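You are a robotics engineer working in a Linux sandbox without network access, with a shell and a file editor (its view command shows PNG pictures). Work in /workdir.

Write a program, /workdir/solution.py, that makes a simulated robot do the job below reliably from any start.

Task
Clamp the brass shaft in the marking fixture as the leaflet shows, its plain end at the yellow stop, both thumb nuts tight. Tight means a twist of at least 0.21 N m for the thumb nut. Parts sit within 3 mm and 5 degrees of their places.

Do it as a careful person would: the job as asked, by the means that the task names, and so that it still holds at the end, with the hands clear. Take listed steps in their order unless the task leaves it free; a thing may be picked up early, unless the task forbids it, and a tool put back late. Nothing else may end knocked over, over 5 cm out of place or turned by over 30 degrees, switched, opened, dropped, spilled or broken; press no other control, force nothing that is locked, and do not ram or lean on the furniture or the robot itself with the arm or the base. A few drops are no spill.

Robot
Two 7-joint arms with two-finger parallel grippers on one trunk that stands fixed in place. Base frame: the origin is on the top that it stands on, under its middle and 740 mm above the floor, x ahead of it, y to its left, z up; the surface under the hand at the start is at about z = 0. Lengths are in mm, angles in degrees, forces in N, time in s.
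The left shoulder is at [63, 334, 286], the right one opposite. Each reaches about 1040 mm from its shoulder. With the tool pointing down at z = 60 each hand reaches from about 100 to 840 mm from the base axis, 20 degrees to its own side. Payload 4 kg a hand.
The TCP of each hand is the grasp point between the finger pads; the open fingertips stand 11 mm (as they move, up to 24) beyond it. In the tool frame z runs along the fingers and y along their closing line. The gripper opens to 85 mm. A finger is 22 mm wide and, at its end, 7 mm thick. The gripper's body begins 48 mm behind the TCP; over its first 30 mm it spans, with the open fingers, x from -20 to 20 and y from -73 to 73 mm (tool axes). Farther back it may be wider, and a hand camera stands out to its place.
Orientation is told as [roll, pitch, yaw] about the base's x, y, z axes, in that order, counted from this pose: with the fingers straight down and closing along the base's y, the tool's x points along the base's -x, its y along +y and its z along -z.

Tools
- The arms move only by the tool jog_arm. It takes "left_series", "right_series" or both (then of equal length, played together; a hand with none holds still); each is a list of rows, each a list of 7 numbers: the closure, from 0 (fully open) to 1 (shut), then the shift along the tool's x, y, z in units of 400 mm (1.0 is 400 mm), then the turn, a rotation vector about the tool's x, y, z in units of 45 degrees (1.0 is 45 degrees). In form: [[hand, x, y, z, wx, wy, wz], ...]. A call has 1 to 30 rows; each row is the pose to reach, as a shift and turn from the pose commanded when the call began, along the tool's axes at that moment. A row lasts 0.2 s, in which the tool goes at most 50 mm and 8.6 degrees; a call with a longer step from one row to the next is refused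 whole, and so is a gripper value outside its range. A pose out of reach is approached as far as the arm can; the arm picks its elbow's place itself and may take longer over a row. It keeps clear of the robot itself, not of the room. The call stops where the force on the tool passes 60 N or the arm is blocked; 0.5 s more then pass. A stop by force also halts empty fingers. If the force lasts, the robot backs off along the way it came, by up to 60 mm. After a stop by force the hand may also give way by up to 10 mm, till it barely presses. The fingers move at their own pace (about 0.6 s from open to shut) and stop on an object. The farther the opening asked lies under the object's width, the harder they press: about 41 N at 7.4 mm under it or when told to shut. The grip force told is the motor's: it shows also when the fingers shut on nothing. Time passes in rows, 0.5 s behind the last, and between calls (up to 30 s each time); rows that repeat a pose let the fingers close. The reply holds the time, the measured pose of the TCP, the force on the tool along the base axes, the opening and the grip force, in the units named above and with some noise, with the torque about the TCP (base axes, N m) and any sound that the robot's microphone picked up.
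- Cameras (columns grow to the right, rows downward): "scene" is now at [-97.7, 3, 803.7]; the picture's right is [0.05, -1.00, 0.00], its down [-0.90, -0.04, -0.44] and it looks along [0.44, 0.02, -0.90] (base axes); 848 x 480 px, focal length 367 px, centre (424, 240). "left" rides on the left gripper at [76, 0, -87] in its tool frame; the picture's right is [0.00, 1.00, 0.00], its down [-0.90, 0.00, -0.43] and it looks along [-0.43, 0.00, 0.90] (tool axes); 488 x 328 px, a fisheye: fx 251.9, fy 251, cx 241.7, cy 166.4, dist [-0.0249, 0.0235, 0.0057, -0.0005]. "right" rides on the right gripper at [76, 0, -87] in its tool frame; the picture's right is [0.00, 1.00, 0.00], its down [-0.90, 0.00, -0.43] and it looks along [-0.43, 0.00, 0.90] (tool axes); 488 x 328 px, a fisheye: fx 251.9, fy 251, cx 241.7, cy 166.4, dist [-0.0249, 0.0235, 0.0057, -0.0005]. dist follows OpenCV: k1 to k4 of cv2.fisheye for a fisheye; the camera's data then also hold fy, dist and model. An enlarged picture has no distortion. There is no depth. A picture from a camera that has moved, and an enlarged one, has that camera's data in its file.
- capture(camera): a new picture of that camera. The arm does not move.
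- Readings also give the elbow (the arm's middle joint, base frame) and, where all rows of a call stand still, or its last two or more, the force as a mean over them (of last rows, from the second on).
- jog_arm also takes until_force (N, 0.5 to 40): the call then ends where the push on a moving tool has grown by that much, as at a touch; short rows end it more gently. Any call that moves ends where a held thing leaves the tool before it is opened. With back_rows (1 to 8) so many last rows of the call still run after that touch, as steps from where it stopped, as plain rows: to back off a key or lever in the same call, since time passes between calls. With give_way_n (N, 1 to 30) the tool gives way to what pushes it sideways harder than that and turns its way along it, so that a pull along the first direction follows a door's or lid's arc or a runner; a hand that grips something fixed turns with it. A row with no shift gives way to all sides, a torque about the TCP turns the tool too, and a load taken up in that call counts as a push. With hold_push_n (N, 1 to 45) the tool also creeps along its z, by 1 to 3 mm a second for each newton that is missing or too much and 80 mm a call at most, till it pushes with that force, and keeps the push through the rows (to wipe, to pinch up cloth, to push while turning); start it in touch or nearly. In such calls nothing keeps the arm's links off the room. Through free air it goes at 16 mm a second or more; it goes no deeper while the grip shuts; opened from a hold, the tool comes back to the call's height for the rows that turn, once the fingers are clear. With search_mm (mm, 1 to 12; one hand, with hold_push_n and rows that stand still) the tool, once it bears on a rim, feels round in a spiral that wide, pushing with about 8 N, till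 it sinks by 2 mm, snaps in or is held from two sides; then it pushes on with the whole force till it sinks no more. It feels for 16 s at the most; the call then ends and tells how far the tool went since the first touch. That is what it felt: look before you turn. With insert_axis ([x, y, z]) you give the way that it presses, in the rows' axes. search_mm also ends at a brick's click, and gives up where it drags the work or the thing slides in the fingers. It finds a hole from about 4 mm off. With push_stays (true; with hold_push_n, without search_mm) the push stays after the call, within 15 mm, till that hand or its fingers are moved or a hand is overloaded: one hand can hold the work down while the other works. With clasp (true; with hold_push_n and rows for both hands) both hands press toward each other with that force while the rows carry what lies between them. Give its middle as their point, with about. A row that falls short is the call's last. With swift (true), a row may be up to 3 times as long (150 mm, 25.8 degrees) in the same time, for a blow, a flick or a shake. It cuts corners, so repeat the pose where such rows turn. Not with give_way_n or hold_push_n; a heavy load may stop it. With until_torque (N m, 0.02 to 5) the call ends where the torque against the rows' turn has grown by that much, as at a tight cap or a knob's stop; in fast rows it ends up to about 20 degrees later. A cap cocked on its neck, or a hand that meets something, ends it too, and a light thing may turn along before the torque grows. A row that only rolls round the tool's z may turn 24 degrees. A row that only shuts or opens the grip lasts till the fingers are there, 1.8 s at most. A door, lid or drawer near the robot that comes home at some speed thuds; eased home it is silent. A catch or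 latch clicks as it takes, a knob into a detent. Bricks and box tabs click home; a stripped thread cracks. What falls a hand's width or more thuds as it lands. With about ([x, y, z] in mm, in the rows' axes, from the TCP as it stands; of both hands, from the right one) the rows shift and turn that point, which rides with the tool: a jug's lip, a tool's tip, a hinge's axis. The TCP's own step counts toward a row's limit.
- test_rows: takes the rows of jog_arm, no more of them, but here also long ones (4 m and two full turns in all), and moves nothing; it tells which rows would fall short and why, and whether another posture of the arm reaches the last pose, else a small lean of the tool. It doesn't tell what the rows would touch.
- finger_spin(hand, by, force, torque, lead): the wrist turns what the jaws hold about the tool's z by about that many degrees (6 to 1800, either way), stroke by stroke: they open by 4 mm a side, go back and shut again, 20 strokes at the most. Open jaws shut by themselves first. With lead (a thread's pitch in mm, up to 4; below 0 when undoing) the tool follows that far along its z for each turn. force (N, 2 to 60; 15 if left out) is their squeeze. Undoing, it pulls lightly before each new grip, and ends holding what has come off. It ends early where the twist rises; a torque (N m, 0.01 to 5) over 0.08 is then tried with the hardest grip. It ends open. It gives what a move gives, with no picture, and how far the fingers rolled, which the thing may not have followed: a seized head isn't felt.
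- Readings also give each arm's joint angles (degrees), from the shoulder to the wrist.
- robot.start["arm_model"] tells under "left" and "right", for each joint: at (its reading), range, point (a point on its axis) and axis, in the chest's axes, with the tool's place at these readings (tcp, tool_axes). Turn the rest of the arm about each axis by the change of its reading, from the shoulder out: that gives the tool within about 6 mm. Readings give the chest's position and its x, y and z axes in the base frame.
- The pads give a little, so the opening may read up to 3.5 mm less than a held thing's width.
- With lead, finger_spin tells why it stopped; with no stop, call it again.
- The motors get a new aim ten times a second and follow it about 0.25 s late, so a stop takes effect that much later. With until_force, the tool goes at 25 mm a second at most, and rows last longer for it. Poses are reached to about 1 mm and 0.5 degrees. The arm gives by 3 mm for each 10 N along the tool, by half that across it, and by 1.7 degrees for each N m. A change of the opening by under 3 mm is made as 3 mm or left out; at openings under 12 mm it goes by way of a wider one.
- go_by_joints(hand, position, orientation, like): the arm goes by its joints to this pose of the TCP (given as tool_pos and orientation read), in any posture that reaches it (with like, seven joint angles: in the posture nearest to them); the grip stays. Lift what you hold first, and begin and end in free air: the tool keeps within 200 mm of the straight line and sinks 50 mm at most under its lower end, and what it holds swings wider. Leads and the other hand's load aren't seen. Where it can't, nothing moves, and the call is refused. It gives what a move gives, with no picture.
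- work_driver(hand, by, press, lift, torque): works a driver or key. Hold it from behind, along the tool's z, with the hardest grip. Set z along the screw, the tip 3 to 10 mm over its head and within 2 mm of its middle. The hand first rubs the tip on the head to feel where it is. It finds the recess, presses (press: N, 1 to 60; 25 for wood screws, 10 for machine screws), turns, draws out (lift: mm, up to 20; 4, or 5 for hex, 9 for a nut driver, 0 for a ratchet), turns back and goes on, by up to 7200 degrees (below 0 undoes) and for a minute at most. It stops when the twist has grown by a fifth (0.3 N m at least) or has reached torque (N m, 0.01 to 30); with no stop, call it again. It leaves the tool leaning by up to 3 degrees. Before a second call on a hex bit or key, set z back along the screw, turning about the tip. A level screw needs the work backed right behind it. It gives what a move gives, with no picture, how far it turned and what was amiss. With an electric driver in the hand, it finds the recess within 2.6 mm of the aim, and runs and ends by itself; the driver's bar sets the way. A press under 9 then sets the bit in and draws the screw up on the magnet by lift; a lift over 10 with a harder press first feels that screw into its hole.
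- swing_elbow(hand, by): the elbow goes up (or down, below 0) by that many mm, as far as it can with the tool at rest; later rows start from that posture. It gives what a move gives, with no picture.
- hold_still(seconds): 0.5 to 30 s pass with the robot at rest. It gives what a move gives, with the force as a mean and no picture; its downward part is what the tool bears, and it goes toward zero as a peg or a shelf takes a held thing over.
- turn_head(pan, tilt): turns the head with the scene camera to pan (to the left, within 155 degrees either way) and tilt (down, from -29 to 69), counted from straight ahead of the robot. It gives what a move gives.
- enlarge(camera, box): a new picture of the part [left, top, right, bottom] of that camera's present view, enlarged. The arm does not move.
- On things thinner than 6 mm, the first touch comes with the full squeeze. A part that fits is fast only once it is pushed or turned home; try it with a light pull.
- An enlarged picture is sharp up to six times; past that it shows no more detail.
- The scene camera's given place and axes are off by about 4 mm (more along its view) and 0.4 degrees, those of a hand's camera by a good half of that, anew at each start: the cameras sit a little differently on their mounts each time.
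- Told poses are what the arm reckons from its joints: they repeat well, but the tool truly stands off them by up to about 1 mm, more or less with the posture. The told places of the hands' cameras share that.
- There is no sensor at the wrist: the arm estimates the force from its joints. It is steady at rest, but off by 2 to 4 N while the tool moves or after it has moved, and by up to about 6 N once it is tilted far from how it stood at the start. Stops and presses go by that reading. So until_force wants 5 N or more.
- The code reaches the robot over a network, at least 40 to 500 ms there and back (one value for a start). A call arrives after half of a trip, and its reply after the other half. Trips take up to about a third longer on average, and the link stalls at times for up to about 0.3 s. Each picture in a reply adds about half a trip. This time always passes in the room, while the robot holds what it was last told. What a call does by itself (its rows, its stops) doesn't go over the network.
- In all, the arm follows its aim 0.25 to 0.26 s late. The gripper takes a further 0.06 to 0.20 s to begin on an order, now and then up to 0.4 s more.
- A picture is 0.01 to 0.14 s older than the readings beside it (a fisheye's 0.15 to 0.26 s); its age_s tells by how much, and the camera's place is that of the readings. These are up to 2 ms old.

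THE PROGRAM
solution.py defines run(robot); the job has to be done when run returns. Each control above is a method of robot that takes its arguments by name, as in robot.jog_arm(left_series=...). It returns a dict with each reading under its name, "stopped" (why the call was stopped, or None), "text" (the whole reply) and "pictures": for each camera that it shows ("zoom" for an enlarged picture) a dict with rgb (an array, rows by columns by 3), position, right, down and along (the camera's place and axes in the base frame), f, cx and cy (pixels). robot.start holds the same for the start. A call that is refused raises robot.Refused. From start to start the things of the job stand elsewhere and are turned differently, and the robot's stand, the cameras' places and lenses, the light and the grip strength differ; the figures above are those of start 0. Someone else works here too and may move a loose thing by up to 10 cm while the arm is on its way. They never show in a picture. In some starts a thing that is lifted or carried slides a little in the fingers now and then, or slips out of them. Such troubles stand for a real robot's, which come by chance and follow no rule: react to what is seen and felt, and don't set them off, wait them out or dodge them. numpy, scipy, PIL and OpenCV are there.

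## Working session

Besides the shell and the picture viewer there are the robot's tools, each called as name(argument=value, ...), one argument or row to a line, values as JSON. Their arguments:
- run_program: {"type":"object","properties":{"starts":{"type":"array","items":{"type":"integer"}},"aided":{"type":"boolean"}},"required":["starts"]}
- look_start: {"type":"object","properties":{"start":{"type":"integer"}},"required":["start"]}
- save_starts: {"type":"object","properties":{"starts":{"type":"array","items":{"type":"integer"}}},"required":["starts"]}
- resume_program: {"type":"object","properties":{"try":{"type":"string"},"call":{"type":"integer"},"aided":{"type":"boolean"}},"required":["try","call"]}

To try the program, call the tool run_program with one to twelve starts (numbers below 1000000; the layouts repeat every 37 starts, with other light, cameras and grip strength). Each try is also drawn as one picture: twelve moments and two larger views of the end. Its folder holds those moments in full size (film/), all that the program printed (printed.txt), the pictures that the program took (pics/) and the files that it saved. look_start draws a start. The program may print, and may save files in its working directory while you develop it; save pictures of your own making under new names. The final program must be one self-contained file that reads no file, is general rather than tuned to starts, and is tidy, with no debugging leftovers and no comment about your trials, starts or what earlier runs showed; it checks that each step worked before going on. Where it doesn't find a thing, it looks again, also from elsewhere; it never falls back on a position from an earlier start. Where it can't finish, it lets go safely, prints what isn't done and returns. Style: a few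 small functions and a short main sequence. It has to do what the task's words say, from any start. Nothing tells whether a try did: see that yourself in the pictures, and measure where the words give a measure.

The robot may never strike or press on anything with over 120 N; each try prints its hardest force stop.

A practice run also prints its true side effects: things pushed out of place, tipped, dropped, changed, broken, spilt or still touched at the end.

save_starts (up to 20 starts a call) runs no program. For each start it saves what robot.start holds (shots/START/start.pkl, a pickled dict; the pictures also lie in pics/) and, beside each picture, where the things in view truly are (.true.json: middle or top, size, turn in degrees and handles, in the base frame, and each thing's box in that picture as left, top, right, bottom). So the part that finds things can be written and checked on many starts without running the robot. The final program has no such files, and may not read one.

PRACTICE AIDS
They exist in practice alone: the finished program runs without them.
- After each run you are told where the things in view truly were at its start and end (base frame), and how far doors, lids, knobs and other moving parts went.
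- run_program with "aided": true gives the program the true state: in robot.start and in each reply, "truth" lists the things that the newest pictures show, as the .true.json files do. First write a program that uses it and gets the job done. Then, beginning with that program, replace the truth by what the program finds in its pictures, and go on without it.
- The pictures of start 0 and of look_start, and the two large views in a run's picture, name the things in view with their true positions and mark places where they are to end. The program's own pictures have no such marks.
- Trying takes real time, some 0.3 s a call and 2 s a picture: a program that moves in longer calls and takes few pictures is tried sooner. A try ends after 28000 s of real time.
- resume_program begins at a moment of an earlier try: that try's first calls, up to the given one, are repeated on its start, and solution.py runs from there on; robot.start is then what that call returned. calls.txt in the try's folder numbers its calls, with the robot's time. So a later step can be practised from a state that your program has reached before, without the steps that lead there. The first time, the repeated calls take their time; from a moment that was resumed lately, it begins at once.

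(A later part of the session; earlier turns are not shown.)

```bash
cd /workdir; cat src/a_geom.py src/b_shape.py src/c_view.py
```

```text
import collections
import contextlib
import functools
import itertools

import cv2
import numpy as np
from scipy.optimize import least_squares
from scipy.spatial import ConvexHull
from scipy.spatial.transform import Rotation

# ---------------------------------------------------------------- poses (4 x 4; mm, degrees)

X, Y, Z = np.eye(3)


def unit(v):
    return v / (np.linalg.norm(v, axis=-1, keepdims=True) + 1e-12)


def pose(at=(0, 0, 0), turn=(0, 0, 0)):
    """The pose with this origin and this rotation vector."""
    T = np.eye(4)
    T[:3, :3] = cv2.Rodrigues(np.radians(np.asarray(turn, float)))[0]
    T[:3, 3] = at
    return T


def frame(at, y, z):
    """The pose with this origin and z axis whose y axis is nearest to the given one."""
    z = unit(np.asarray(z, float))
    x = unit(np.cross(y, z))
    T = pose(at)
    T[:3, :3] = np.column_stack([x, np.cross(z, x), z])
    return T


def raised(T, by):
    return pose(Z * by) @ T


def inv(T):
    out = np.eye(4)
    out[:3, :3] = T[:3, :3].T
    out[:3, 3] = -T[:3, 3] @ T[:3, :3]
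    return out


def apply(T, points):
    return np.asarray(points, float) @ T[:3, :3].T + T[:3, 3]


def turn_of(T):
    return Rotation.from_matrix(T[:3, :3]).as_rotvec(degrees=True)


def turns(A, B):
    """The angles by which poses are turned against each other."""
    return np.degrees(np.arccos(np.clip((np.sum(A[..., :3, :3] * B[..., :3, :3], axis=(-1, -2)) - 1) / 2, -1, 1)))


def angle(a, b):
    return np.degrees(np.arccos(np.clip(unit(a) @ unit(b), -1, 1)))


def dist(a, b):
    return np.linalg.norm(np.subtract(a, b), axis=-1)


def steps(a, b, gap):
    """Evenly spread values or points between a and b, the ends left out."""
    n = max(1, round(float(np.linalg.norm(np.subtract(b, a))) / gap))
    return np.linspace(a, b, 2 * n + 1)[1::2]


# ---------------------------------------------------------------- shapes

class Shape:
    """A rigid thing as samples of its edges (to fit it to pictures) and as convex solids.

    Edges under the height foot, those of pins or a collar, show poorly, but they tell which way up it is.
    """

    def __init__(self, gap=2.0, foot=-np.inf):
        self.gap, self.foot, self.solids, self.corners, self.paint, self.pins = gap, foot, [], [], None, []
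        self.edges = np.zeros((0, 13))      # middle of the rounding, tangent, both faces' normals, radius

    def edge(self, points, tangent, n1, n2, radius):
        columns = [np.broadcast_to(c, points.shape) for c in (tangent, n1, n2)]
        self.edges = np.vstack([self.edges, np.column_stack([points, *columns, np.full(len(points), radius)])])

    def rounded(self, points, tangent, n1, n2, radius):
        inward = (n1 + n2) / (1 + np.sum(n1 * n2, axis=-1, keepdims=True))
        self.edge(points - radius * inward, tangent, n1, n2, radius)

    def solid(self, corners):
        self.corners.append(np.asarray(corners, float))
        self.solids.append(np.unique(ConvexHull(corners).equations.round(4), axis=0))
        return self

    def box(self, low, high):
        return self.solid(list(itertools.product(*zip(low, high))))

    def prism(self, outline, ends, radius=0.5, pieces=None):
        """An outline (x, z; counter-clockwise) drawn out between two values of y; pieces are its convex parts."""
        P = np.array([[x, 0, z] for x, z in outline], float)
        tangents = unit(np.roll(P, -1, 0) - P)
        normals = np.cross(Y, tangents)
        for i, p in enumerate(P):
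            for side, y in zip((-Y, Y), ends):
                self.rounded(steps(p, P[(i + 1) % len(P)], self.gap) + Y * y, tangents[i], normals[i], side, radius)
            if tangents[i] @ normals[i - 1] < -0.3:
                self.rounded(steps(p + Y * ends[0], p + Y * ends[1], self.gap), Y, normals[i - 1], normals[i], radius)
        for piece in pieces or [range(len(P))]:
            self.solid([P[i] + Y * y for i in piece for y in ends])
        return self

    def circle(self, axis, radius):
        a = steps(0, 2 * np.pi, min(self.gap / radius, 0.5))
        u = unit(np.cross(axis, [0.3, 0.9, 0.1]))
        return np.outer(np.cos(a), u) + np.outer(np.sin(a), np.cross(axis, u))

    def rod(self, a, b, radius, bevel=(0.0, 0.0)):
        """A cylinder from a to b with chamfered ends; an end whose bevel is None shows no rim."""
        a, b = np.array(a, float), np.array(b, float)
        axis = unit(b - a)
        out = self.circle(axis, radius)
        for end, normal, r in ((a, -axis, bevel[0]), (b, axis, bevel[1])):
            slope = unit(normal + out) if r else out
            if r is not None:
                self.edge(end + (radius - r) * out, np.cross(axis, out), normal, slope, 0)
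            if r:
                self.edge(end + radius * out - r * normal, np.cross(axis, out), slope, out, 0)
        for side in (-1, 1):
            self.edge(steps(a, b, self.gap), side * axis, 0, 0, radius)
        out = out[np.linspace(0, len(out), 12, endpoint=False).astype(int)]
        return self.solid(np.vstack([a + radius * out, b + radius * out]))

    def hole(self, at, normal, radius):
        out = self.circle(normal, radius)
        self.edge(np.asarray(at) + radius * out, np.cross(normal, out), normal, normal, 0)
        return self

    def pieces(self):
        """The corners of the solids, in one array."""
        return np.array([np.resize(corners, (24, 3)) for corners in self.corners])

    def middle(self):
        return (self.pieces.min(axis=(0, 1)) + self.pieces.max(axis=(0, 1))) / 2

    def size(self):
        return dist(self.pieces, self.middle).max()

    def planes(self):
        """The planes that bound the solids, in one array."""
        return np.float32(np.stack([np.resize(planes, (max(map(len, self.solids)), 4)) for planes in self.solids], axis=1))

    def outline(self, eye):
        """Points and tangents of the edges that face the eye, and which of them are silhouette."""
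        mid, tangent, n1, n2 = (self.edges[:, i:i + 3] for i in (0, 3, 6, 9))
        radius, sight = self.edges[:, 12:], eye - mid
        f1, f2 = (np.sum(n * sight, axis=1) > 0 for n in (n1, n2))
        limb = ~n1.any(axis=1)
        side = unit(np.cross(tangent, sight))
        side[np.sum(side * (n1 + n2), axis=1) < 0] *= -1
        rim = limb | (f1 != f2)
        points = mid + radius * np.where(rim[:, None], side, unit(n1 + n2))
        keep = limb | f1 | f2
        keep[keep] = ~self.hides(points[keep], eye, 0.7)
        return points[keep], tangent[keep], rim[keep]

    def hides(self, points, eye, inset=0.0):
        """Which of the points lie behind this shape, made smaller by inset, as seen from the eye."""
        start = self.planes @ np.float32(np.vstack([points.T, np.ones(len(points))])) + np.float32(inset)
        rate = (self.planes @ np.float32([*eye, 1]) + np.float32(inset + 1e-4))[..., None] - start
        t = -start / np.where(rate == 0, np.float32(1e-6), rate)
        enter, leave = np.where(rate < 0, t, 0).max(axis=0), np.where(rate < 0, 1, t).min(axis=0)
        return (np.maximum(enter, 0) < np.minimum(leave, 0.9)).any(axis=0)


# ---------------------------------------------------------------- pictures

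MAT = (0.27, 0.36, 0.313)      # the mat's colour in white light
PAINTS = ("red", "yellow", "blue")


class View:
    """An enlarged picture with its camera's pose; things is what is known to stand in the way, robot the arms' share of it."""

    def __init__(self, picture, robot, mount=np.eye(4)):
        self.rgb = np.asarray(picture["rgb"], np.float32) / 255
        self.f, self.centre = picture["f"], np.array([picture["cx"], picture["cy"]]) - 0.5
        self.T = frame(picture["position"], picture["down"], picture["along"]) @ mount
        self.robot = self.things = robot
        linear = cv2.GaussianBlur(self.rgb ** 2.2, (0, 0), 0.8)
        self.light = cv2.GaussianBlur(linear.mean(axis=2), (0, 0), 2.5) ** 0.8 + 0.015
        self.gx, self.gy = (cv2.Sobel(linear, -1, *d, scale=1 / 8) for d in ((1, 0), (0, 1)))

    @property
    def eye(self):
        return tuple(self.T[:3, 3])

    def project(self, points):
        c = apply(inv(self.T), points)
        return c[..., :2] / np.maximum(c[..., 2:], 1.0) * self.f + self.centre

    def on_level(self, pixels, z):
        """Where the rays through these pixels meet the height z."""
        flat = (np.asarray(pixels, float) - self.centre) / self.f
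        rays = flat @ self.T[:3, :2].T + self.T[:3, 2]
        return self.T[:3, 3] + rays * ((z - self.T[2, 3]) / np.minimum(rays[..., 2:], -1e-3))

    def grain(self, point):
        """The size of a pixel at this point."""
        return max((point - self.T[:3, 3]) @ self.T[:3, 2], 30) / self.f

    def shows(self, points):
        """Which of the points are in the picture and not behind a known thing."""
        if len(points) > 4000:
            return np.concatenate([self.shows(some) for some in np.array_split(points, len(points) // 2000)])
        u = self.project(points)
        seen = ((u > 3) & (u < np.array(self.rgb.shape[1::-1]) - 3)).all(axis=1)
        eye, middle = self.T[:3, 3], points.sum(axis=0) / max(1, len(points))
        sight, spread = unit(middle - eye), dist(points, middle).max(initial=0)
        for shape, T in self.things:
            way = apply(T, shape.middle) - eye
            if way @ way - (way @ sight) ** 2 < (shape.size + spread) ** 2:
                seen[seen] = ~shape.hides(apply(inv(T), points[seen]), apply(inv(T), eye), -0.7)
        return seen

    def share(self, shape, T):
        """The share of the outline of the shape's body that is in sight."""
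        points = shape.outline(apply(inv(T), self.T[:3, 3]))[0]
        return self.shows(apply(T, points[points[:, 2] >= shape.foot])).mean()

    def expect(self, shape, T, anywhere=False):
        """The shape's visible edge points, their pixels, the edges' normals there and their weights."""
        points, tangents, rim = shape.outline(apply(inv(T), self.T[:3, 3]))
        seen = np.ones(len(points), bool) if anywhere else self.shows(apply(T, points))
        points, tangents = points[seen], tangents[seen]
        u = self.project(apply(T, points))
        along = unit(self.project(apply(T, points + 0.1 * tangents)) - u)
        return points, u, along[:, ::-1] * [1, -1], np.where(rim[seen], 1.0, 0.5) / max(1, len(rim))

    def colours(self):
        """For each colour's name, which pixels have it (1) and which may have it (0.5)."""
        smooth = cv2.GaussianBlur(self.rgb, (0, 0), 1.0)
        red, green, blue = cv2.split(smooth)
        mat = (green > 1.15 * red) & (green > blue) & (green > 0.12)
        if mat.mean() > 0.05:
            smooth *= np.float32(MAT) / np.median(smooth[::3, ::3][mat[::3, ::3]], axis=0)
        hue, full, bright = cv2.split(cv2.cvtColor(smooth, cv2.COLOR_RGB2HSV))
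        mat = (hue > 90) & (hue < 185) & (full > 0.15)
        black = (bright < np.where(mat, 0.21, 0.45)) & (full * bright < 0.08)
        masks = {"green": mat, "red": ((hue < 20) | (hue > 340)) * (bright > 0.12) * np.select([full > 0.3, full > 0.12], [1, 0.5]),
                 "yellow": (hue > 25) & (hue < 70) & (full > 0.25), "blue": (hue > 200) & (hue < 250) & (full > 0.35),
                 "black": black * np.where(bright < np.where(mat, 0.05, 0.26), 1, 0.5), "grey": ~mat & (full < 0.3) & (bright > 0.17)}
        return {name: np.float32(mask) for name, mask in masks.items()}

    def painted(self):
        """For each paint, which pixels lie on or right beside it."""
        return {name: cv2.dilate(np.ceil(self.colours[name]), disc(2)) for name in PAINTS}

    def filling(self, shape, T, colour):
        """The shares of the shape's silhouette that may have and that has this colour, and of a band round it that has it."""
        eye, grid = apply(inv(T), self.T[:3, 3]), np.linspace(-1, 1, 41) * (shape.size + 4)
        facing = frame(shape.middle, [0.3, 0.9, 0.1], shape.middle - eye)
        points = apply(facing, np.stack(np.meshgrid(grid, grid, 0), axis=-1).reshape(-1, 3))
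        inner, near, band = (shape.hides(2 * points - eye, eye, inset) for inset in (1.0, -1.2, -4.5))
        seen = self.shows(apply(T, points + (eye - points) * shape.size / dist(eye, shape.middle)))
        inside, outside = (self.has(colour, apply(T, points[which & seen])) for which in (inner, band & ~near))
        return [np.sum(which) / (len(which) + 0.1) for which in (inside > 0, inside == 1, outside == 1)]

    def has(self, colour, points):
        return self.colours[colour][tuple(self.project(points).round().astype(int).T[::-1])]

    def steel(self, shape, T):
        """From -1 to 1: how plainly there is steel where the shape's pins would show, and none beside them."""
        eye = apply(inv(T), self.T[:3, 3])
        sight, found = unit(eye - shape.middle), []
        for offsets in ((-2.5, -1.2, 0, 1.2, 2.5), (-7, -6, 6, 7)):
            points = np.vstack([shape.pins + 5 * sight + offset * unit(np.cross(sight, Z)) for offset in offsets])
            found.append(self.has("grey", apply(T, points[self.shows(apply(T, points)) & ~shape.hides(points, eye)])))
        on, beside = (np.sum(grey == 1) / (len(grey) + 0.1) for grey in found)
        return (on * max(0, 1 - 2 * beside) - 0.8 * (1 - on)) * min(1, len(found[0]) / 25)

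    def edge_maps(self):
        """For eight directions, how clear an edge lies at or near each pixel."""
        xx, xy, yy = (np.sum(a * b, axis=2) for a, b in ((self.gx, self.gx), (self.gx, self.gy), (self.gy, self.gy)))
        maps = []
        for a in np.arange(8) * np.pi / 8:
            across = np.abs(xx * np.cos(a) ** 2 + xy * np.sin(2 * a) + yy * np.sin(a) ** 2).astype(np.float32)
            clear = clearness(np.sqrt(across), np.sqrt(np.abs(xx + yy - across)), self.light)
            maps.append((cv2.dilate(clear, disc(max(1, 1.3 * self.f / self.T[2, 3]))) + clear) / 2)
        return np.array(maps)

    def edges_at(self, pixels, normals, shifts=(0, 0)):
        """How clear an edge with each of these normals lies at or near its pixel, for each of the shifts."""
        _, rows, columns = self.edge_maps.shape
        direction = np.round(np.arctan2(normals[:, 1], normals[:, 0]) * 8 / np.pi).astype(int) % 8
        places = direction * rows * columns + np.round(pixels).astype(int) @ [1, columns]
        return self.edge_maps.take(places + np.dot(shifts, [1, columns])[..., None], mode="clip")

    def match(self, shape, T, reach):
        """For each visible edge point, the picture's edge that lies within reach (pixels) of it, and how clear it is."""
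        points, u, normals, weights = self.expect(shape, T)
        if not len(points):
            return points, u, normals, weights, weights
        s = np.arange(-np.ceil(reach) - 1, np.ceil(reach) + 1.1)
        pixels = (u[:, None] + s[:, None] * normals[:, None]).astype(np.float32)
        gx, gy, light = (cv2.remap(g, pixels, None, cv2.INTER_LINEAR, borderMode=cv2.BORDER_REPLICATE)
                         for g in (self.gx, self.gy, self.light))
        nx, ny = normals.astype(np.float32).T[:, :, None, None]
        slope = np.linalg.norm(gx * nx + gy * ny, axis=2)
        clear = clearness(slope, np.linalg.norm(gx * ny - gy * nx, axis=2), light)
        if shape.paint:
            clear *= np.maximum(cv2.remap(self.painted[shape.paint], pixels, None, cv2.INTER_NEAREST), np.where(points[:, 2:] < shape.foot, 1, 0.25))
        peaks = clear[:, 1:-1] * (slope[:, 1:-1] >= slope[:, :-2]) * (slope[:, 1:-1] > slope[:, 2:])
        k = np.argmax(peaks ** 2 * np.exp(-(s[1:-1] / reach) ** 2), axis=1)
        before, best, after = (slope[np.arange(len(k)), k + i] for i in (0, 1, 2))
        shift = s[k + 1] + np.clip(0.5 * (after - before) / (2 * best - before - after + 1e-9), -0.5, 0.5)
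        return points, u + shift[:, None] * normals, normals, weights, peaks[np.arange(len(k)), k]


def clearness(across, along, light):
    """From 0 to 1, how clearly these slopes mark an edge."""
    strength = np.maximum(across - 0.7 * along, 0) / light
    return strength / (strength + 0.04)


def disc(radius):
    return cv2.getStructuringElement(cv2.MORPH_ELLIPSE, (2 * round(radius) + 1,) * 2)


def from_above(pictures, robot, low, high, grain=0.75):
    """Pictures from one place, joined as a camera there would see the table looking straight down."""
    eye = np.array(pictures[0]["position"])
    cy, cx = (high - eye[:2]) / grain
    whole = dict(position=eye, down=-X, along=-Z, f=eye[2] / grain, cx=cx, cy=cy,
                 rgb=np.zeros((*((high - low) / grain).astype(int), 3), np.uint8))

    def lens(p):
        return np.array([[p["f"], 0, p["cx"] - 0.5], [0, p["f"], p["cy"] - 0.5], [0, 0, 1]]) @ frame(eye, p["down"], p["along"])[:3, :3].T
    for p in pictures:
        cv2.warpPerspective(np.asarray(p["rgb"]), lens(whole) @ np.linalg.inv(lens(p)), whole["rgb"].shape[1::-1], whole["rgb"],
                            cv2.INTER_CUBIC, cv2.BORDER_TRANSPARENT)
    return View(whole, robot)


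def fit(views, shape, T, slack, reaches, axes=np.eye(4)):
    """Moves the shape onto the pictures' edges; slack is how far it may be off along and about the axes."""
    moved, spring = np.zeros(6), np.diag(1 / np.square(slack, dtype=float))
    for reach in reaches:
        about = pose(apply(T, shape.middle) - axes[:3, 3]) @ axes
        nudges = [about @ pose(d[:3], d[3:]) @ inv(about) @ T for d in np.eye(6) * 0.1]
        stiff, pull = spring.copy(), -spring @ moved
        for view in views:
            pixels = max(2.0, reach / view.grain(about[:3, 3]))
            points, target, normals, weights, clear = view.match(shape, T, pixels)
            miss, *nudged = (np.sum((target - view.project(apply(N, points))) * normals, axis=1) for N in [T] + nudges)
            J = (miss - np.array(nudged)) / 0.1
            weights = 200 / pixels ** 2 * weights * clear ** 2 / (1 + (2.5 * miss / pixels) ** 2)
            stiff, pull = stiff + (J * weights) @ J.T, pull + (J * weights) @ miss
        step = np.linalg.solve(stiff, pull)
        T, moved = about @ pose(step[:3], step[3:]) @ inv(about) @ T, moved + step
    return T


def best_fit(view, shape, T, shifts, slack, reaches, axes=np.eye(4)):
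    """The best of the fits that begin from T shifted along and about the axes; of like ones, the nearest."""
    about = pose(apply(T, shape.middle) - axes[:3, 3]) @ axes
    fits = [fit([view], shape, about @ pose(s[:3], s[3:]) @ inv(about) @ T, slack, reaches, axes) for s in itertools.product(*shifts)]
    best = max(fits, key=lambda F: agreement(view, shape, F) - dist(F[:3, 3], T[:3, 3]) / 200 - turns(F, T) / 300)
    return fit([view], shape, best, slack, (1, 0.5, 0.5), axes)


def slid(view, shape, T, doubt):
    """The pose, shifted level by up to the doubt to where the outline lies best on edges."""
    points, _, normals, weights = view.expect(shape, T)
    shifts = np.array(list(itertools.product(*[np.linspace(-doubt, doubt, 25)] * 2, [0])))
    return pose(shifts[np.argmax(view.edges_at(view.project(apply(T, points) + shifts[:, None]), normals) @ weights)]) @ T


def agreement(view, shape, T):
    """From 0 to about 1: how well the picture's edges bear out the shape here."""
    near = max(1.0, 0.5 / view.grain(T[:3, 3]))
    points, target, normals, weights, clear = view.match(shape, T, 2 * near)
    if len(points) < 8:
        return 0.0
    found = clear * np.exp(-(dist(target, view.project(apply(T, points))) / near) ** 2)
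    foot = points[:, 2] < shape.foot
    rim = (weights == weights.max()) & ~foot
    hint = 0.6 * (np.minimum(found[foot], 0.6) - 0.16).sum() / max(foot.sum(), 50)
    return (found[rim].sum() + 0.4 * (found[~rim & ~foot] - 0.25).sum()) / max(rim.sum(), 0.4 * np.sum(~foot), 8) + hint
```

```bash
cd /workdir; cat src/d_things.py
```

```text
# ---------------------------------------------------------------- the things of the job

def slab(x, y, low, high):
    return [(x[0], low), (x[1], low), (x[1], high), (x[0], high)], y


def pinned(shape, *xs):
    shape.foot = -0.2
    for x in xs:
        shape.rod([x, 0, -10], [x, 0, 0], 4, (1, None))
        shape.pins += [[x, 0, -depth] for depth in range(2, 10)]
    return shape


def bored(shape, height, radius):
    return shape.hole([0, 0, height], Z, radius).hole([0, 0, 0], -Z, radius)


def plate_shape():
    shape = Shape().prism(*slab((-62.5, 62.5), (-100, 100), -14, 0)).prism(*slab((-62.5, 62.5), (-116.5, 116.5), -18, -14))
    for x, y in itertools.product((-37.5, -12.5, 12.5, 37.5), range(-75, 76, 25)):
        if (x, abs(y)) != (12.5, 50):
            shape.hole([x, y, 0], Z, 4.25)
    for x, y in itertools.product((-45, 45), (-108.5, 108.5)):
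        shape.hole([x, y, -13], Z, 4.7)
    return shape.rod([4.5, -50, 0], [4.5, -50, 77], 4, (None, 1)).rod([4.5, 50, 0], [4.5, 50, 77], 4, (None, 1))


def add_trays(shape):
    shape.prism(*slab((-62.5, 68.5), (156.5, 333.5), -18, -2)).prism(*slab((-75, 55), (-367, -152), -18, -12))
    for y in (-176, -232, -288, -344):
        shape.rod([-50, y, -12], [-50, y, -2.5], 7).rod([-50, y, -2.5], [-50, y, 10], 3.7)
    for y in (-217, -307):
        shape.prism([(5, -12), (35, -12), (35, -1), (20, -12 + 0.1), (5, -1)], (y - 5, y + 5), 0.5, [(0, 3, 4), (1, 2, 3)])
    return shape


PLATE, TRAYS, BOTH = plate_shape(), add_trays(Shape(5)), add_trays(plate_shape())       # from the middle of the plate's top
PLATE_HEIGHT = 18
FLOORS = np.array([(c.min(axis=0), c.max(axis=0)) for c in PLATE.corners[:2] + TRAYS.corners[:2]])
WALL = Shape(1000).box([15, -3000, -30], [100, 3000, 2000])      # from the mat's far edge
LEAFLET = Shape(10).prism([(0, 0), (193, 0), (96, 265)], (-210, 210))     # from the middle of its front foot


class Kind:
    """A sort of part.

    rests: how it can lie, each a tilt and the span of turns about the vertical that look different;
    faces: where it can be gripped, each a closing axis, a width and the corners of the patch that the pads touch;
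    alike: the turn about its own z after which it is the same again (0 if it is round);
    seats: its poses on the plate; offset: from a seat to where the hand is to bring it;
    entry: how far it sinks from the first touch to there; flips: turns after which its body looks much the same.
    """

    def __init__(self, name, colour, shape, rests, faces, alike, seats, entry, offset=0 * Z, flips=()):
        self.name, self.colour, self.shape, self.faces = name, colour, shape, faces
        self.alike, self.seats, self.entry, self.offset = alike, seats, entry, offset
        body = shape.middle * [1, 1, 0] + Z * shape.pieces[..., 2].max() / 2
        self.flips = [pose(body, turn) @ pose(-body) for turn in (0 * Z, *flips)]
        self.rests, self.poses, shape.paint = [], [], colour if colour in PAINTS else None
        for tilt, span in rests:
            T = pose(turn=tilt) @ pose(-shape.middle)
            self.rests.append(raised(T, -apply(T, shape.pieces)[..., 2].min()))
            self.poses += [pose(turn=Z * a) @ self.rests[-1] for a in np.arange(0, span, 200 / shape.size)]

    def levelled(self, T, leeway):
        """The pose, set level about the part's middle if it nearly is; small parts may be off by more."""
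        ups = [s * axis for axis in T[:3, :3].T for s in (1, -1)] if self.alike else [
            T[:3, 2], -T[:3, 2], unit(Z - T[:3, 2] * T[2, 2])]
        up, middle = max(ups, key=lambda way: way[2]), apply(T, self.shape.middle)
        tilt = angle(up, Z)
        return pose(middle, unit(np.cross(up, Z)) * tilt) @ pose(-middle) @ T if tilt < leeway / self.shape.size ** 1.1 else T

    def tilt(self, T):
        """By how much the part must be tipped to stand as in its seat."""
        return abs(angle(T[:3, 2], Z) - angle(self.seats[0][:3, 2], Z))

    def misfit(self, T, seat):
        """How far the pose is from the seat, in shares of what is allowed (3 mm, 5 degrees)."""
        turn = turns(self.twins(T), seat).min() if self.alike else angle(T[:3, 2], seat[:3, 2])
        return max(dist(apply(T, self.shape.middle), apply(seat, self.shape.middle)) / 3, turn / 5)

    def twins(self, T):
        """The poses that can't be told from this one; of a round part, some with a level y axis."""
        if not self.alike:
            T = frame(T[:3, 3], np.cross(Z, T[:3, 2]) if abs(T[2, 2]) < 0.9999 else Y, T[:3, 2])
        return np.array([T @ pose(turn=Z * a) for a in range(0, 360, self.alike or 15)])


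def pair(x, z):
    return [pose([x, y, z]) for y in (-50, 50)]


UP, OVER, SIDE, END = (0, 0, 0), (180, 0, 0), (90, 0, 0), (0, 90, 0)
BLOCK_RESTS = [(UP, 180), (SIDE, 360), (END, 360), (OVER, 180)]
VEE_OUTLINE = [(-20, 0), (20, 0), (20, 30.5), (16, 30.5), (0, 14.5), (-16, 30.5), (-20, 30.5)]

STOP = Kind("end stop", "yellow", pinned(Shape().prism(*slab((-20, 20), (-10, 10), 0, 40.5), 1.0), -12.5, 12.5), BLOCK_RESTS,
            [(X, 40, (0, -9, 1), (0, 9, 39.5)), (Y, 20, (-19, 0, 1), (19, 0, 39.5))], 180, [pose([-25, -75, 0])], 10,
            flips=[90 * Y, 180 * Y, 270 * Y])
VEE = Kind("vee block", "blue", pinned(Shape().prism(VEE_OUTLINE, (-10, 10), 0.7, [(0, 1, 2, 3, 4), (0, 1, 4, 5, 6)]), -12.5, 12.5),
           BLOCK_RESTS, [(X, 40, (0, -9.5, 1), (0, 9.5, 30)), (Y, 20, (-19, 0, 1), (19, 0, 17))], 180, pair(-25, 0), 10,
           flips=[180 * X])
POST = Kind("heel post", "black", pinned(Shape(1.5).rod([0, 0, 0], [0, 0, 43.5], 9, (1, 1)), 0), [(UP, 1), (SIDE, 360), (OVER, 1)],
            [(Y, 18, (0, 0, 1), (0, 0, 42.5))], 0, pair(37.5, 0), 10, flips=[180 * X])
SHAFT = Kind("shaft", "yellow", Shape().rod([0, 0, 0], [0, 0, 127], 11.85, (1, 1)).rod([0, 0, 127], [0, 0, 147], 7.3, (None, 1)),
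             [(SIDE, 360)], [(Y, 24, (0, 0, 58), (0, 0, 78))], 0, [pose([-25, -65.7, 31.5], -90 * X)], 21, offset=5.2 * Y)
STRAP = Kind("strap", "red", bored(Shape().prism([(-38, 0), (43, 0), (43, 15), (-20, 15), (-38, 6)], (-11, 11)), 15, 5),
             [(UP, 360), (SIDE, 360), ((-90, 0, 0), 360), (OVER, 360)],
             [(Y, 22, (-20, 0, 0.5), (30, 0, 14.5)), (Z, 15, (-20, -10.5, 7.5), (30, 10.5, 7.5))], 360, pair(4.5, 43.5), 33.5,
             flips=180 * np.eye(3))
WASHER = Kind("washer", "grey", bored(Shape(1.2).rod([0, 0, 0], [0, 0, 5], 11, (0.3, 0.3)), 5, 4.9), [(UP, 1), ((25, 0, 0), 360)],
              [(Y, 22, (0, 0, 0.3), (0, 0, 4.7))], 0, pair(4.5, 58.5), 10.5, offset=8 * Z)
NUT = Kind("thumb nut", "black", bored(Shape(1.2, 3.9).rod([0, 0, 4], [0, 0, 15], 14.3, (1, 1)).rod([0, 0, 0], [0, 0, 4], 9, (0.3, None)), 15, 5),
           [(UP, 1), (SIDE, 360), (OVER, 1), ((25, 0, 0), 360)], [(Y, 27, (0, 0, 4.5), (0, 0, 14.5))], 0, pair(4.5, 63.5), 13.5, flips=[180 * X])
KINDS = [STOP, VEE, POST, SHAFT, STRAP, WASHER, NUT]        # in the leaflet's order


# ---------------------------------------------------------------- finding things

SURE, LIKELY = 0.6, 0.38      # scores


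def outline_scores(view, shape, T, anchor, spots):
    """How well the shape's outline would lie on edges with its anchor moved to each of these pixels."""
    _, u, normals, weights = (a[::max(1, len(a) // 70)] for a in view.expect(shape, T, anywhere=True))
    return view.edges_at(u - view.project(anchor), normals, spots) @ np.float32(weights / weights.sum())


def spots_of(view, colour, half, gap):
    """Pixels, about a gap apart, round which a square of this half width (mm) mostly has the colour."""
    grain = view.T[2, 3] / view.f
    stride, side = max(1, round(gap / grain)), 2 * round(half / grain) + 1
    maybe, sure = (cv2.blur(f(view.colours[colour]), (side, side))[::stride, ::stride] for f in (np.ceil, np.floor))
    return np.argwhere((maybe > 0.5) & (sure > 0.1))[:, ::-1] * stride


def find_plate(view):
    """The plate's pose; the trays beside it tell its two ends apart."""
    spots = spots_of(view, "grey", 50, 2)
    guesses = []
    for turn in range(-90, 90, 2):
        T = pose([*view.on_level(np.median(spots, axis=0), PLATE_HEIGHT)], Z * turn)
        scores = outline_scores(view, PLATE, T, T[:3, 3], spots)
        guesses.append((scores.max(), turn, *view.on_level(spots[scores.argmax()], PLATE_HEIGHT)))
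    fits = [fit([view], PLATE, pose(at, Z * (turn + half)), [10, 10, 0.1, 0.1, 0.1, 5], (6, 4, 3, 2, 1))
            for _, turn, *at in sorted(guesses)[-4:] for half in (0, 180)]
    return max(fits, key=lambda T: agreement(view, BOTH, T))


def find_mat(view):
    """The corners of the green mat."""
    green = cv2.morphologyEx(view.colours["green"].astype(np.uint8), cv2.MORPH_OPEN, np.ones((17, 17)))
    return view.on_level(cv2.convexHull(cv2.findNonZero(green))[:, 0], 0)[:, :2]


def on_mat(mat, places, margin=0.0):
    planes = ConvexHull(mat).equations
    return (places[..., :2] @ planes[:, :2].T + planes[:, 2] < -margin).all(axis=-1)


def find_leaflet(view, plate, mat):
    """The pose of the leaflet that stands behind the plate, from the two corners of its foot."""
    paper = cv2.morphologyEx(np.uint8(view.colours["grey"] > 0), cv2.MORPH_OPEN, np.ones((7, 7)))
    pixels = np.argwhere(paper[::2, ::2]) * 2
    patch = cv2.connectedComponents(cv2.dilate(paper, np.ones((13, 13))))[1][tuple(pixels.T)]
    places = view.on_level(pixels[:, ::-1], 0)
    x, y, _ = apply(inv(plate), places).T
    behind = on_mat(mat, places, 10) & view.shows(places) & (x > 110)
    behind &= patch == np.bincount(patch[behind]).argmax()
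    left, right = (places[np.argmax(np.where(behind, side * y - 1.5 * x, -1e6))] for side in (1, -1))
    return fit([view], LEAFLET, frame((left + right) / 2, left - right, Z), [10, 10, 0.1, 0.1, 0.1, 3], (10, 6, 4, 2))


def search(view, kind, ground, wanted):
    """Poses, with their scores, at which the picture shows parts of this kind; wanted picks the places to search."""
    spots = spots_of(view, kind.colour, 7, 1.5)
    spots = spots[wanted(view.on_level(spots, 15))]
    spots = spots[view.shows(view.on_level(spots, 22))]
    if not len(spots):
        return []
    places = view.on_level(spots, 15)
    scores = np.zeros((len(kind.poses), len(spots)), np.float32)

    def put(rest, spot):
        height = apply(rest, kind.shape.middle)[2]
        level = ground(view.on_level(spot, height + 8))
        return pose(view.on_level(spot, level + height) - Z * height) @ rest
    cells = np.unique((places[:, :2] - places[:, :2].min(axis=0)) // (view.T[2, 3] / 7), axis=0, return_inverse=True)[1].ravel()
    for cell, (i, rest) in itertools.product(np.unique(cells), enumerate(kind.poses)):
        T = put(rest, spots[cells == cell].mean(axis=0))
        scores[i, cells == cell] = outline_scores(view, kind.shape, T, apply(T, kind.shape.middle), spots[cells == cell])
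    found = []
    while len(found) < 10 and scores.max() > 0.3 and sum(score > SURE for score, _ in found) <= len(kind.seats):
        away = dist(places, places[scores.max(axis=0).argmax()])
        near = np.where(away < 0.7 * kind.shape.size, scores, 0)
        tried = []
        for i in np.argsort(-near.max(axis=1)):
            alike = [j for j in tried if kind.poses[i][2, :3] @ kind.poses[j][2, :3] > 0.999]
            if len(alike) < 2 and all(abs(turn_of(kind.poses[i] @ inv(kind.poses[j]))[2]) > 40 for j in alike):
                tried.append(i)
        fits = [fit([view], kind.shape, put(kind.poses[i], spots[near[i].argmax()]), [5, 5, 5, 4, 4, 10], (4, 3, 3, 2, 2, 1, 1))
                for i in tried if near[i].max() > 0.7 * near.max()]
        T = max(fits, key=lambda T: belief(view, kind, T))
        fits = [T, fit([view], kind.shape, T, [12, 12, 12, 4, 4, 10], (2, 2, 1, 1))] if view.T[2, 3] < 350 else [T]      # it may lie on another
        score, T = max(((belief(view, kind, T), T) for T in fits), key=lambda f: f[0])
        aslant = kind in (WASHER, NUT) and abs(T[2, 2]) < 0.96 and angle(view.eye - T[:3, 3], Z) > 47      # the trays' edges look like that
        found.append((score * (0.7 if aslant else 1), T))
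        scores[:, away < max(13, 0.7 * kind.shape.size)] = 0
    return found


def belief(view, kind, T):
    """How well the picture bears out a part at this pose; what is mostly out of sight or lies oddly counts for less."""
    edges, share = agreement(view, kind.shape, T), view.share(kind.shape, T)
    maybe, sure, beyond = view.filling(kind.shape, T, kind.colour)
    credit = max(0, edges - 0.55)       # a clear outline makes up for colours that are lost in the gloss
    filled = min(1, (maybe + credit / 2) / 0.85) ** 2 * min(1, (sure + credit) / 0.25)
    score = edges * filled if kind is WASHER else (0.3 + 0.7 * edges) * filled * (1 - beyond)
    if kind.shape.pins:     # they tell which way up it is, and can't be sunk in the mat
        score *= 1 + 0.15 * view.steel(kind.shape, T) - np.clip(-0.03 * (apply(T, kind.shape.pieces)[..., 2].min() + 4), 0, 0.15)
    return score * min(1, share / 0.6) * (1 if T[2, 2] > 0.98 or kind is SHAFT else 0.94)
```

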